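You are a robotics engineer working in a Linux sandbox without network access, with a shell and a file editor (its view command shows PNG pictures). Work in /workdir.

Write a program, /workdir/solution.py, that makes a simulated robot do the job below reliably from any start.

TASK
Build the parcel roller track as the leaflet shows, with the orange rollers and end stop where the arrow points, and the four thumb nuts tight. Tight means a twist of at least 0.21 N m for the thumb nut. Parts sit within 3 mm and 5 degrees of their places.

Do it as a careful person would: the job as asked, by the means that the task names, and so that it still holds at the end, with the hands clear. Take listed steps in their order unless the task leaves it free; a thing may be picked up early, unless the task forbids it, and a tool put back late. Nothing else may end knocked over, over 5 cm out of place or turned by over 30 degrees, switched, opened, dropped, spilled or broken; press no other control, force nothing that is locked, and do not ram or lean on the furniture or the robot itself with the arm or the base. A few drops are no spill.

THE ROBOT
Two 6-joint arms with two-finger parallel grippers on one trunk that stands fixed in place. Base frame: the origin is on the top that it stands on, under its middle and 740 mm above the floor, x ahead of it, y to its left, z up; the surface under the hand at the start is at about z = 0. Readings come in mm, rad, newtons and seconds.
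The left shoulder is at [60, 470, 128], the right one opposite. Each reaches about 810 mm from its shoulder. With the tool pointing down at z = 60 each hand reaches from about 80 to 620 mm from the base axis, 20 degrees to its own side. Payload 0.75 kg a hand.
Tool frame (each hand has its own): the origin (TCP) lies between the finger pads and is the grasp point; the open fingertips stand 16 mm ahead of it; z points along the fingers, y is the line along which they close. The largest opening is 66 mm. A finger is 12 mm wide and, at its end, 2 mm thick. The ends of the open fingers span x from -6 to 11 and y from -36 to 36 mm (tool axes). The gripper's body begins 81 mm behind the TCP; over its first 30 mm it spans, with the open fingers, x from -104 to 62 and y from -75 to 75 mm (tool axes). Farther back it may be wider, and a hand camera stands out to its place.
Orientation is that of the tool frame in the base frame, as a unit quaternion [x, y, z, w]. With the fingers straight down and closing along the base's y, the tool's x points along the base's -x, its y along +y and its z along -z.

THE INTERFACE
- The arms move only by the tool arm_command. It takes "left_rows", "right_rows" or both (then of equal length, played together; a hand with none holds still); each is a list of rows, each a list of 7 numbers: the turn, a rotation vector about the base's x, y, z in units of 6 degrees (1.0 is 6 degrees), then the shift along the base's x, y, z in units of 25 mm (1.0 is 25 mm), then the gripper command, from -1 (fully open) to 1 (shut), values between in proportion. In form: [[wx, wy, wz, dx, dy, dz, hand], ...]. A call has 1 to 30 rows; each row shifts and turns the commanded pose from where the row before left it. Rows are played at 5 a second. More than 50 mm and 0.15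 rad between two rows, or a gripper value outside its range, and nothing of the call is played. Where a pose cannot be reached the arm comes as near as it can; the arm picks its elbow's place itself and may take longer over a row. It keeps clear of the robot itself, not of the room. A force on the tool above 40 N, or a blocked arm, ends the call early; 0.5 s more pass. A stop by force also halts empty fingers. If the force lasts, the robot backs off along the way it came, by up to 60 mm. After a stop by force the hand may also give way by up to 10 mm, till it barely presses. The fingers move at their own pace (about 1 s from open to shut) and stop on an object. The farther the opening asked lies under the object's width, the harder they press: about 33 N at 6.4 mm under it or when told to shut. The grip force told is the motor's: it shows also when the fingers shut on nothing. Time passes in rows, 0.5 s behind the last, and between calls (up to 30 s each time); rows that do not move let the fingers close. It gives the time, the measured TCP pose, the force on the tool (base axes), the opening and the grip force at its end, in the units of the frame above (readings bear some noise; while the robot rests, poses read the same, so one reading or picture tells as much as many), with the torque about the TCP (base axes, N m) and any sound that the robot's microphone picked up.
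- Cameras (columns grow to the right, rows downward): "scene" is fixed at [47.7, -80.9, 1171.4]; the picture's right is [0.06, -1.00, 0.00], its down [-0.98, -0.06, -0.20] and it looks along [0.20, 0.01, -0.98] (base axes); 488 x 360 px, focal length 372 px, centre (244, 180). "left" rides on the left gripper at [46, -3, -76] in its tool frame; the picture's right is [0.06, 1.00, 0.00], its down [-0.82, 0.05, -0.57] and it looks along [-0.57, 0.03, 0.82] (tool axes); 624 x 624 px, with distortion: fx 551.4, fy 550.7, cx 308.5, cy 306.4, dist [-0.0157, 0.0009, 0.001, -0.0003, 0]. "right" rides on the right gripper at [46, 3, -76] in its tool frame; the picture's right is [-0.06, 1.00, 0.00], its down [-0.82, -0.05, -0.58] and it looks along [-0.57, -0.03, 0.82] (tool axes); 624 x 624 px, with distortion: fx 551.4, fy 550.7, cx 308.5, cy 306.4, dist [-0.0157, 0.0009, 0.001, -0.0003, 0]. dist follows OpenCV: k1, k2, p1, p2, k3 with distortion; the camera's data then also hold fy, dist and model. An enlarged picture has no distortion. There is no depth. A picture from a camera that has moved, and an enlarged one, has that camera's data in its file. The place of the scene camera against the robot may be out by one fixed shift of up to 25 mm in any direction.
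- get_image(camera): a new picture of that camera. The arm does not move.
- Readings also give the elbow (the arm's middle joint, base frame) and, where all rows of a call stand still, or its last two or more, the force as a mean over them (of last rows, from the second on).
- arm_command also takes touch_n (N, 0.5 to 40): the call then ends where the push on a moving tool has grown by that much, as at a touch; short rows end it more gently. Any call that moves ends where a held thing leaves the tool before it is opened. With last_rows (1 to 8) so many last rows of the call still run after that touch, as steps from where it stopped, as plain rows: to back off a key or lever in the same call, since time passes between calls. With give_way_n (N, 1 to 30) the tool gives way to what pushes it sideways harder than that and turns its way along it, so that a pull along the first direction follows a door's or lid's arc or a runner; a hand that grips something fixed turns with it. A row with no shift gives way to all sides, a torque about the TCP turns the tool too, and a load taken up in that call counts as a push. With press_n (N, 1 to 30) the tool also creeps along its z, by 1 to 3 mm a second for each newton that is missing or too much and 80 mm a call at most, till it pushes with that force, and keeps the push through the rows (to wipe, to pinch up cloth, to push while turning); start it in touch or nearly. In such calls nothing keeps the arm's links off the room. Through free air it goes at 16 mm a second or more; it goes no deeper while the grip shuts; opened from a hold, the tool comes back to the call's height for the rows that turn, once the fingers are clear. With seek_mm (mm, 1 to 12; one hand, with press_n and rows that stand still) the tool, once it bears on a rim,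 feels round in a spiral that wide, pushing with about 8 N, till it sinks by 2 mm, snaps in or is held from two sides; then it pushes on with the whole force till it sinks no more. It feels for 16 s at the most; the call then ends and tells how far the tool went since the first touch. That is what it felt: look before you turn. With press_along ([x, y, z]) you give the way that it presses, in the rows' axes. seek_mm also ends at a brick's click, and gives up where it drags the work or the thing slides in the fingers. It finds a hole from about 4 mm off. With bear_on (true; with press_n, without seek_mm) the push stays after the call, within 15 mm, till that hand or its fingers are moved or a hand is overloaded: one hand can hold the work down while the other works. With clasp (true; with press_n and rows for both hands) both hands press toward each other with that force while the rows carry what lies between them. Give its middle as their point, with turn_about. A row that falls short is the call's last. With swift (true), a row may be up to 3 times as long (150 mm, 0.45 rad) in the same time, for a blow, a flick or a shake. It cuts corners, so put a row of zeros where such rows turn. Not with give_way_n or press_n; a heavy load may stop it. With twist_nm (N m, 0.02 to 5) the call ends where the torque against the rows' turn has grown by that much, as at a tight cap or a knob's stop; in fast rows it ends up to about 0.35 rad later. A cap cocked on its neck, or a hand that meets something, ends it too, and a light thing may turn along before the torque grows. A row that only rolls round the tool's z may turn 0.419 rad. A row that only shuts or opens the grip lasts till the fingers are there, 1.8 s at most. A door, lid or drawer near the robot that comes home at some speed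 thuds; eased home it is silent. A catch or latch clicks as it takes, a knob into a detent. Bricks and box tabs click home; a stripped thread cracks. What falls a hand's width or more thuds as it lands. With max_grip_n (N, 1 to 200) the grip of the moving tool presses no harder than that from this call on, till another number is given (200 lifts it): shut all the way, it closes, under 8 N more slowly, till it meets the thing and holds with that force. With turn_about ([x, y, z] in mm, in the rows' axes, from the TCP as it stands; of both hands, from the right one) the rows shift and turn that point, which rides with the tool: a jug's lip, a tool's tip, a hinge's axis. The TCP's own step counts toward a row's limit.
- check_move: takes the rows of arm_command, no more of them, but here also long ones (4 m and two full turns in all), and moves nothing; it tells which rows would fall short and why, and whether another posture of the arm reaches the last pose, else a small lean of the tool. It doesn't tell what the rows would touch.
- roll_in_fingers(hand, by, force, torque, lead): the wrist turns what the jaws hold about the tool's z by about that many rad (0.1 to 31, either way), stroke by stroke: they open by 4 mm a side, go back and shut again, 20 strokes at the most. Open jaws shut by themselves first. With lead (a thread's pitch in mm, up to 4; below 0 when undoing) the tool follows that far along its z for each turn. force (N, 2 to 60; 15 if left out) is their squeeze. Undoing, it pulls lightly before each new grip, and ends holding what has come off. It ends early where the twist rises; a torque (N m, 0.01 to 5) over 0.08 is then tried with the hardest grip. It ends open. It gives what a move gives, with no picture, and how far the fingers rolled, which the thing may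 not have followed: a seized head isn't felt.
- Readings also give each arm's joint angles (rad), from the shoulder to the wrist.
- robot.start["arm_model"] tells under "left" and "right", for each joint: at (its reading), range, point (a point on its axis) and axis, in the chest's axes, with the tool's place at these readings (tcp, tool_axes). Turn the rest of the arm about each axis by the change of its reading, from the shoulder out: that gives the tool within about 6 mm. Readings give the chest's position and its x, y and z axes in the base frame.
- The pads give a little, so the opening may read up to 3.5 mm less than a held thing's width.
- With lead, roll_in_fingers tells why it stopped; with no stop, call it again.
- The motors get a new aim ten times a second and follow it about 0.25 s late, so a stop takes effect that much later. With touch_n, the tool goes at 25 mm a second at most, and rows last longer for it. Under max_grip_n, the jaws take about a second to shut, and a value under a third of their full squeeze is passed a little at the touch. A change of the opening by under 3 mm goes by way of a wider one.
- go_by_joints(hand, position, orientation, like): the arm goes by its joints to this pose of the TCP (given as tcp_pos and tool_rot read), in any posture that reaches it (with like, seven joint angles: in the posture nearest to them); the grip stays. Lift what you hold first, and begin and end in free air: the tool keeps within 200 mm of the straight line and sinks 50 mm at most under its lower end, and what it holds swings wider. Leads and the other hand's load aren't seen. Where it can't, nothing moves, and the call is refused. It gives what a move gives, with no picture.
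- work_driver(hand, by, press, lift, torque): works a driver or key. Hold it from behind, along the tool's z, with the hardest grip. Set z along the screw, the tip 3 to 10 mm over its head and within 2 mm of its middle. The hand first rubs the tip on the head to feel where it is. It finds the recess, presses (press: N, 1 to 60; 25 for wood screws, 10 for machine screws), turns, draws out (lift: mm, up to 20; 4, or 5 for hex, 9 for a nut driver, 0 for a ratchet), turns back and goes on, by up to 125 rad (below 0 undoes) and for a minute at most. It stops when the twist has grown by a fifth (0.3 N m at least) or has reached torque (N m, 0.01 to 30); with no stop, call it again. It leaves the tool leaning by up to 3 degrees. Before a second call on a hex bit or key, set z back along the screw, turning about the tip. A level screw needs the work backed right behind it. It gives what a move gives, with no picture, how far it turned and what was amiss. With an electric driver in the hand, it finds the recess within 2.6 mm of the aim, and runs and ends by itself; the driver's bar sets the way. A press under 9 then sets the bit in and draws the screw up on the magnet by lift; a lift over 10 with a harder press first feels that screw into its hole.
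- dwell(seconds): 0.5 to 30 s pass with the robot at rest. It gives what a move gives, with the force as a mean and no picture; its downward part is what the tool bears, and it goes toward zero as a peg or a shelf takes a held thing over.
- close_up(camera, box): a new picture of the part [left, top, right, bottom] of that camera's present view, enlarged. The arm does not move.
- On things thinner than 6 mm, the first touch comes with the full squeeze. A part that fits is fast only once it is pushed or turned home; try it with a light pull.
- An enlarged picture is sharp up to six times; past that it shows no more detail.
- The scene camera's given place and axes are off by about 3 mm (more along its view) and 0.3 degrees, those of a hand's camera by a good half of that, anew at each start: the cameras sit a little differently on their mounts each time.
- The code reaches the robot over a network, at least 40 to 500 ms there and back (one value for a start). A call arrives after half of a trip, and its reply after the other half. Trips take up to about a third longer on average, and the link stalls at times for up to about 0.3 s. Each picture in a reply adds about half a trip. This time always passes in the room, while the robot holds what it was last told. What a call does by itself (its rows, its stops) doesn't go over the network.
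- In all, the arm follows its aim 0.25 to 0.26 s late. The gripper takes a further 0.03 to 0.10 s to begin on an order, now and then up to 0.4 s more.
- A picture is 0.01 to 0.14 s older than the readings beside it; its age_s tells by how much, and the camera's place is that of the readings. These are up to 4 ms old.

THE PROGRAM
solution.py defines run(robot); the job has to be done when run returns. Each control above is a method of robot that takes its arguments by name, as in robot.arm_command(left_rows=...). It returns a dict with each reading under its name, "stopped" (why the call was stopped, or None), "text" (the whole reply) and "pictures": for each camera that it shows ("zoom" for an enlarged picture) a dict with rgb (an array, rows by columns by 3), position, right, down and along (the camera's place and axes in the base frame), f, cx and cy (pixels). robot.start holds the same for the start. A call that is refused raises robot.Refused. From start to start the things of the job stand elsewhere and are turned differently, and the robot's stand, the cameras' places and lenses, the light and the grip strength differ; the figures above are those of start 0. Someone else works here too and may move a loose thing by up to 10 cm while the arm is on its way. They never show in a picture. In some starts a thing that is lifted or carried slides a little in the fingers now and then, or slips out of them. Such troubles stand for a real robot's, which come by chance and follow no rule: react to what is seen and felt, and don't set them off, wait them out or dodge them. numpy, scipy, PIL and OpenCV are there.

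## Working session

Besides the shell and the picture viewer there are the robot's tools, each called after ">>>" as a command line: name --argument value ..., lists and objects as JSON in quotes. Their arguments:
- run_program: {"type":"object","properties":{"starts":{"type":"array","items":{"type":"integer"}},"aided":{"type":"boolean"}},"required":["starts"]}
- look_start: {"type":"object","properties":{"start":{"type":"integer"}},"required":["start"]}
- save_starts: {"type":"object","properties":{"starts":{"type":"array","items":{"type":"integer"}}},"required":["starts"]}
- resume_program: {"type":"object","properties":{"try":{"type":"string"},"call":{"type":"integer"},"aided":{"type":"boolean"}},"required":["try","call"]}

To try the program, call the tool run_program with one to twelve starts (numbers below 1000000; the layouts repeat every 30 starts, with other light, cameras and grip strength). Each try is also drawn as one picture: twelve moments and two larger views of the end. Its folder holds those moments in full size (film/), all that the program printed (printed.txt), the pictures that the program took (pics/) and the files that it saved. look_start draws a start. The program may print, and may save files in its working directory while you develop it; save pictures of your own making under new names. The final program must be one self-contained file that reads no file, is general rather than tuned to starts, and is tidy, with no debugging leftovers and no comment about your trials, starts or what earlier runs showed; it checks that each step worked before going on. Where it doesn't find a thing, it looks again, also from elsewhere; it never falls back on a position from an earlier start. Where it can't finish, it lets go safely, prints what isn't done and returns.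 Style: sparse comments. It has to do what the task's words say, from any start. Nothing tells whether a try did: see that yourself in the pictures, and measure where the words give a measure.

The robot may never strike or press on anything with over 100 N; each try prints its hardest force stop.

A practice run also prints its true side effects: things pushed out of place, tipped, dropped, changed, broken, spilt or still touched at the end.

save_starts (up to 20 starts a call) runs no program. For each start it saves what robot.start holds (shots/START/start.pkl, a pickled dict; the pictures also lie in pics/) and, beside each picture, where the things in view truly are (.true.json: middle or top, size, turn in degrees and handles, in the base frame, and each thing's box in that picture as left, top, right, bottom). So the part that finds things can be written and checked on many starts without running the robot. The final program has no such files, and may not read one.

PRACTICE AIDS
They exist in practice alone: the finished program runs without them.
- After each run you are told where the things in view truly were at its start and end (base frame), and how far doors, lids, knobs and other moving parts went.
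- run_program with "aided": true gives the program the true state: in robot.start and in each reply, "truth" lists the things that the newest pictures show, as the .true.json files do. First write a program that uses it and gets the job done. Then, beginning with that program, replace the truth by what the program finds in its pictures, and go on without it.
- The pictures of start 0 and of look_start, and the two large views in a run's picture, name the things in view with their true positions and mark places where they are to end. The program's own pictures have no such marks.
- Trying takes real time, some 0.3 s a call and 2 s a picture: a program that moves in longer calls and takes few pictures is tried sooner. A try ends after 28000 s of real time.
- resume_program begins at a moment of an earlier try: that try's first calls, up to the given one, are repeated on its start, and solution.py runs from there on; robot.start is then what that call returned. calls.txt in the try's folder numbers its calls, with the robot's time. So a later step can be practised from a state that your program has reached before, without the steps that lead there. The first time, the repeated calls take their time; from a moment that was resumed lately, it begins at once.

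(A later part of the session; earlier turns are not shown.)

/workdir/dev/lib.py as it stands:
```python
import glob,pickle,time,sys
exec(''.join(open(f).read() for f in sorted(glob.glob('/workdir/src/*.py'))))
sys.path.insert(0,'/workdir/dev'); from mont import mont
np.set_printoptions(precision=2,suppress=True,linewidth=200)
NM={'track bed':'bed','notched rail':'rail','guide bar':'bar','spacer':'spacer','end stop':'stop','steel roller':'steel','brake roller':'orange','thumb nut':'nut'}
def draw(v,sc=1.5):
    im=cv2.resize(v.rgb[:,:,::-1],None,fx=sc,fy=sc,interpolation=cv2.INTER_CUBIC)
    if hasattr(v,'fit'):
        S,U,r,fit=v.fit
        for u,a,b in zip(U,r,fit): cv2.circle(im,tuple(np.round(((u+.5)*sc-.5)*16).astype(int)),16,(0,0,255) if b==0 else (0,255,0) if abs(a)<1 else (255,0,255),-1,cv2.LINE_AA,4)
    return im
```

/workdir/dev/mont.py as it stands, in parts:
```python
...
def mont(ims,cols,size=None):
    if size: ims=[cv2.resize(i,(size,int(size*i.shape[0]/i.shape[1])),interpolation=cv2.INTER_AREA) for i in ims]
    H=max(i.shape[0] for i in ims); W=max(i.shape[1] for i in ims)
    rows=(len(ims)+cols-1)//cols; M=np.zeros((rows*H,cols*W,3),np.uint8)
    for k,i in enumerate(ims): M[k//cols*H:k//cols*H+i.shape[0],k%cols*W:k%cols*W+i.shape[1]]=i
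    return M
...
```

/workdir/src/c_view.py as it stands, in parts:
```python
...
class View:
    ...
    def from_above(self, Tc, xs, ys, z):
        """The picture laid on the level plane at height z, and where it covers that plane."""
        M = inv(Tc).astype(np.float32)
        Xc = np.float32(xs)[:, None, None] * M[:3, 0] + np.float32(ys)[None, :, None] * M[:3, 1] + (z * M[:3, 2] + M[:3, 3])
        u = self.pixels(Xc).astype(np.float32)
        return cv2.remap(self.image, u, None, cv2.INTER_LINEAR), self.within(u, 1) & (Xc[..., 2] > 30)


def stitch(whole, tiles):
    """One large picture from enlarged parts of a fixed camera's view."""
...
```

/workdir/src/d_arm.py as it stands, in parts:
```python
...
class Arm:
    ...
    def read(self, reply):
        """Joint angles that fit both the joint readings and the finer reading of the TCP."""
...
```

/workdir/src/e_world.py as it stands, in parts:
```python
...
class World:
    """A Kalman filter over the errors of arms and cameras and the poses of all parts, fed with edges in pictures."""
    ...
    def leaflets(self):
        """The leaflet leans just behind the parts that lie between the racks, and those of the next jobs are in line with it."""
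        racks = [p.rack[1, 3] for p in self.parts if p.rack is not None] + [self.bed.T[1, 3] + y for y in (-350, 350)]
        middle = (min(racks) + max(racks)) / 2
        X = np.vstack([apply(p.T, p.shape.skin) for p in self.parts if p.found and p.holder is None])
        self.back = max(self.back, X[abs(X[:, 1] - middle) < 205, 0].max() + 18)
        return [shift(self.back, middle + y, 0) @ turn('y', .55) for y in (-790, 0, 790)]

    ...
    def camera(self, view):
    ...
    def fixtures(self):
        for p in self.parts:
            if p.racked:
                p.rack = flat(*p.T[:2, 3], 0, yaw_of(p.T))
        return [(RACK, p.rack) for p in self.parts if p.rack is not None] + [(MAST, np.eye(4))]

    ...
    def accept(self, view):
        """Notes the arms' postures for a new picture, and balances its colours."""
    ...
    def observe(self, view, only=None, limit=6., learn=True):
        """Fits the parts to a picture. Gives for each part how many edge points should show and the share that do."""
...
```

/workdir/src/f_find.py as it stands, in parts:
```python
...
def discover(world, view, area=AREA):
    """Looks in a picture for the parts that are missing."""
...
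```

View /workdir/view/a.png

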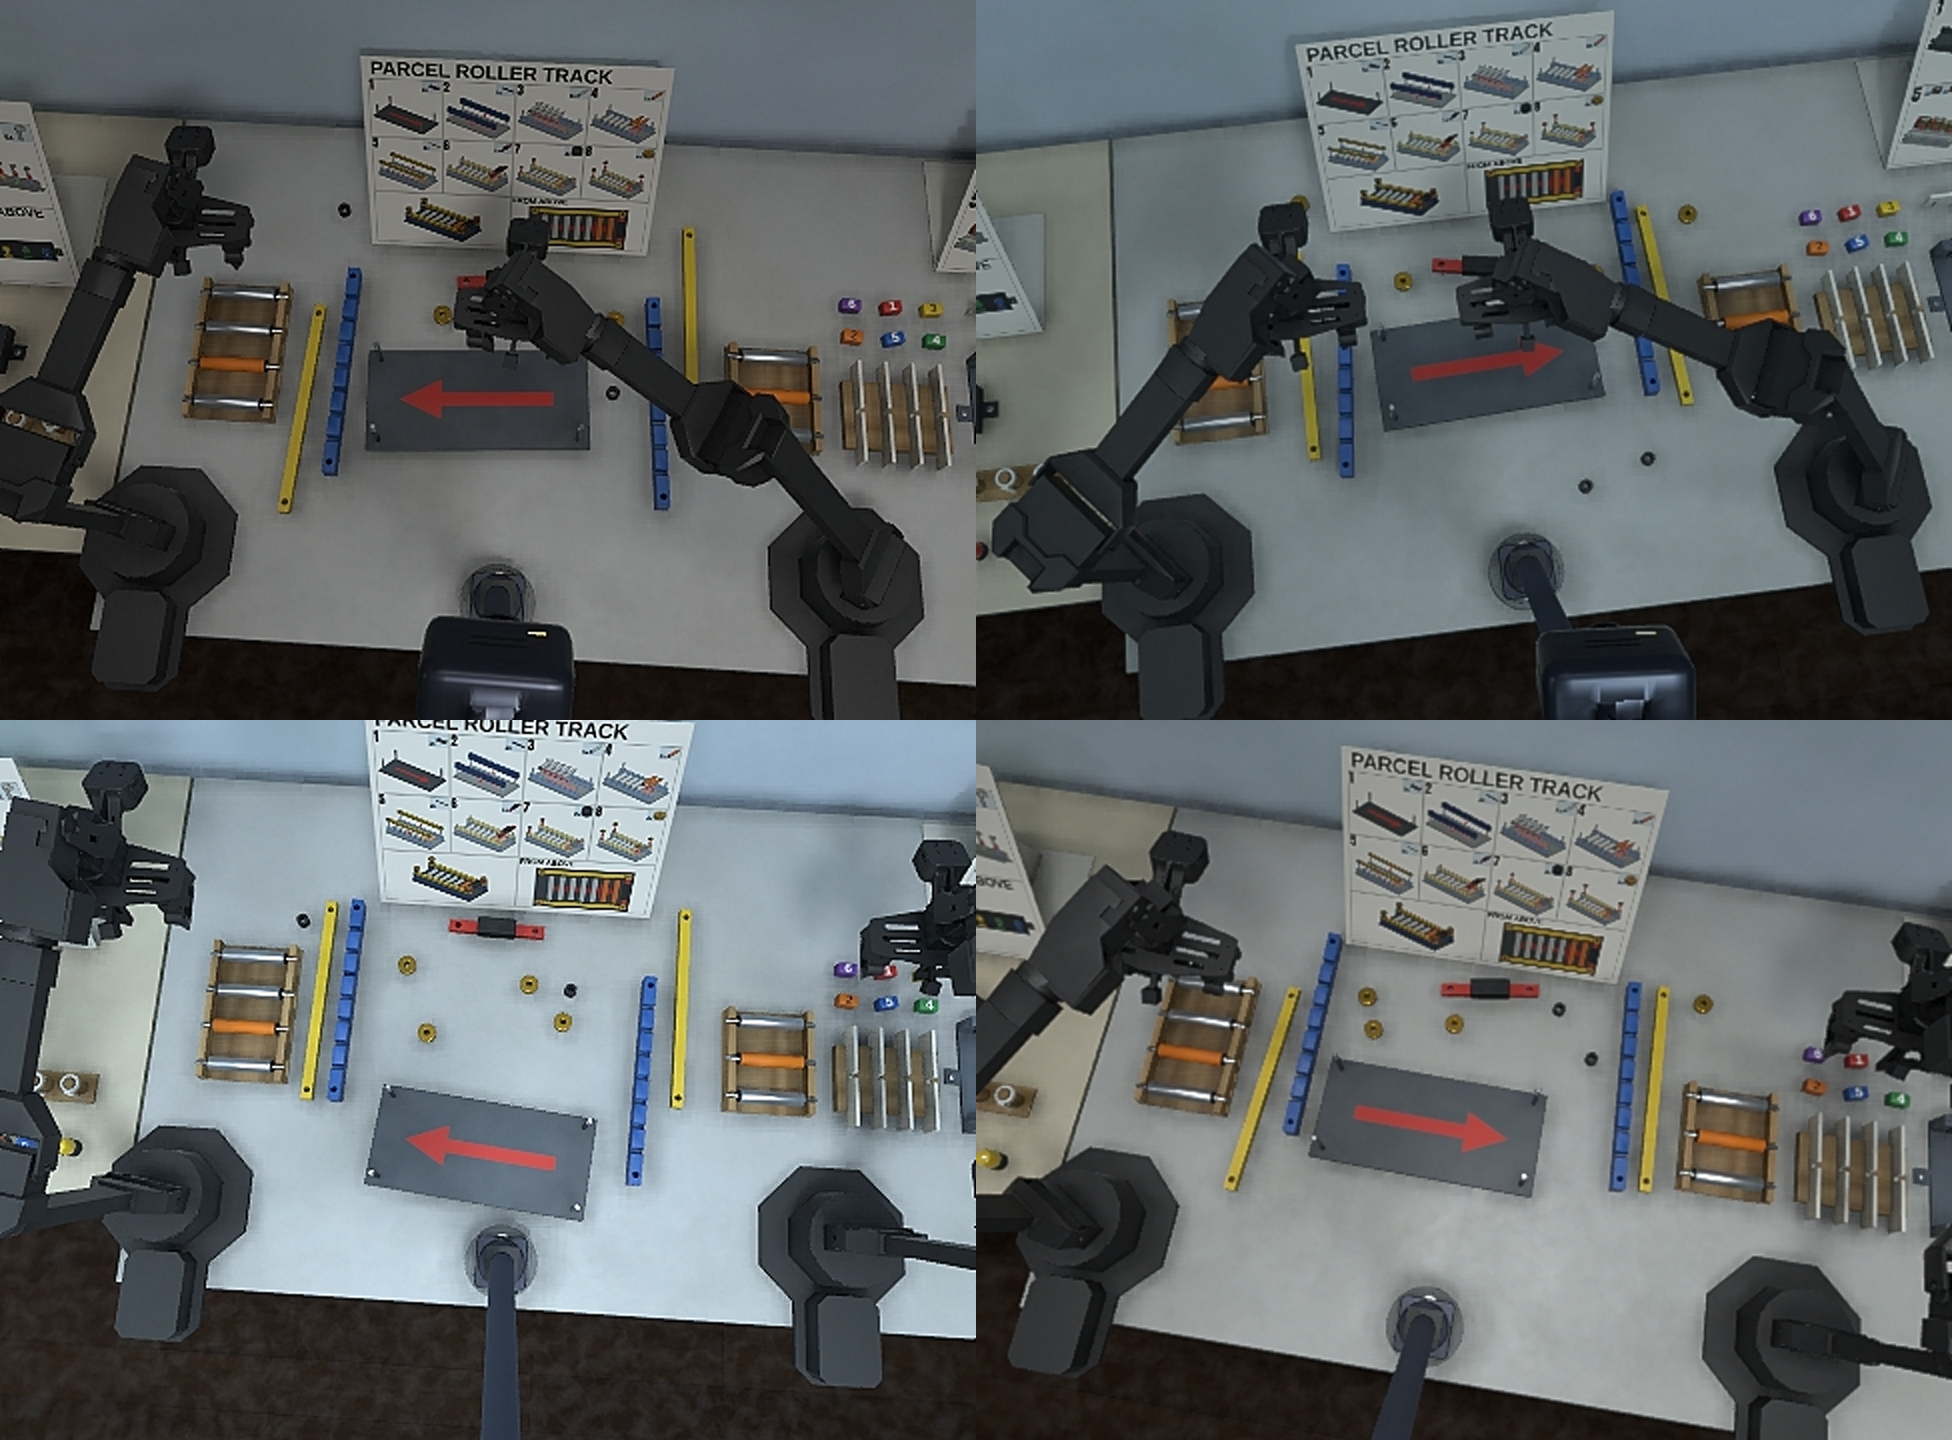

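```bash
cd /workdir; cat > dev/t7.py <<'E'
exec(open('/workdir/dev/lib.py').read())
ims=[];Ws={}
for n in [0,1,3,6,11,13,19,23,26,28]:
    D=pickle.load(open('runs/009_start%d/log.pkl'%n,'rb')); L=D['log']; W=World(D['start'])
    for a in W.arms.values(): a.read(L[0]['read'])
    v0=W.accept(stitch(L[0]['pic'],[l['pic'] for l in L if l['tag']=='tile'])); discover(W,v0)
    H=[l for l in L if l['cam']!='scene']; V=[]
    for k,l in enumerate(H):
        for a in W.arms.values(): a.read(l['read'])
        v=W.accept(View(l['cam'],l['pic'])); V.append(v)
        if k==0 or l['cam']!=H[k-1]['cam']: W.aim(v)
        W.observe(v,limit=12)
    W.fixtures(); T=W.leaflets()[1]; Ws[n]=(W,V,v0)
    xs=np.arange(430,640.); ys=T[1,3]+np.arange(-260,260.)
    im,cov=v0.from_above(W.camera(v0)[0],xs,ys,0); lv=im.mean(2)
    g=np.median(abs(cv2.GaussianBlur(lv,(0,0),.6)[2:]-cv2.GaussianBlur(lv,(0,0),.6)[:-2])[:,70:-70],1)
    print(n,'back %d mid %d'%(W.back,T[1,3]),[(int(xs[i+1]),round(float(g[i]),2)) for i in range(1,len(g)-1) if g[i]>.025 and g[i]>=g[i-1] and g[i]>g[i+1]][:5])
    ims.append(np.clip(im[::-1,::-1,::-1]*150,0,255).astype(np.uint8))
cv2.imwrite('view/a.png',mont(ims,3)); pickle.dump(Ws,open('/tmp/ws.pkl','wb'))
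E
python3 dev/t7.py
```

```text
0 back 525 mid 6 [(531, 0.06), (537, 0.28), (541, 0.08), (544, 0.12), (600, 0.05)]
1 back 462 mid 58 [(481, 0.06), (485, 0.21), (492, 0.14), (495, 0.03), (498, 0.03)]
3 back 525 mid 17 [(535, 0.05), (540, 0.25), (547, 0.14), (550, 0.03), (559, 0.03)]
6 back 523 mid 2 [(530, 0.05), (535, 0.24), (540, 0.13), (542, 0.19), (552, 0.03)]
11 back 519 mid 9 [(528, 0.07), (531, 0.07), (534, 0.35), (539, 0.15), (541, 0.19)]
13 back 525 mid 7 [(536, 0.07), (540, 0.32), (547, 0.13), (549, 0.17), (597, 0.03)]
19 back 512 mid 111 [(525, 0.05), (531, 0.3), (537, 0.15), (541, 0.04), (544, 0.03)]
23 back 527 mid 17 [(533, 0.06), (539, 0.13), (544, 0.03), (559, 0.04), (589, 0.03)]
26 back 473 mid 52 [(482, 0.06), (489, 0.1), (497, 0.04), (572, 0.12), (577, 0.08)]
28 back 525 mid 12 [(537, 0.05), (543, 0.36), (548, 0.03), (551, 0.17), (553, 0.23)]
```

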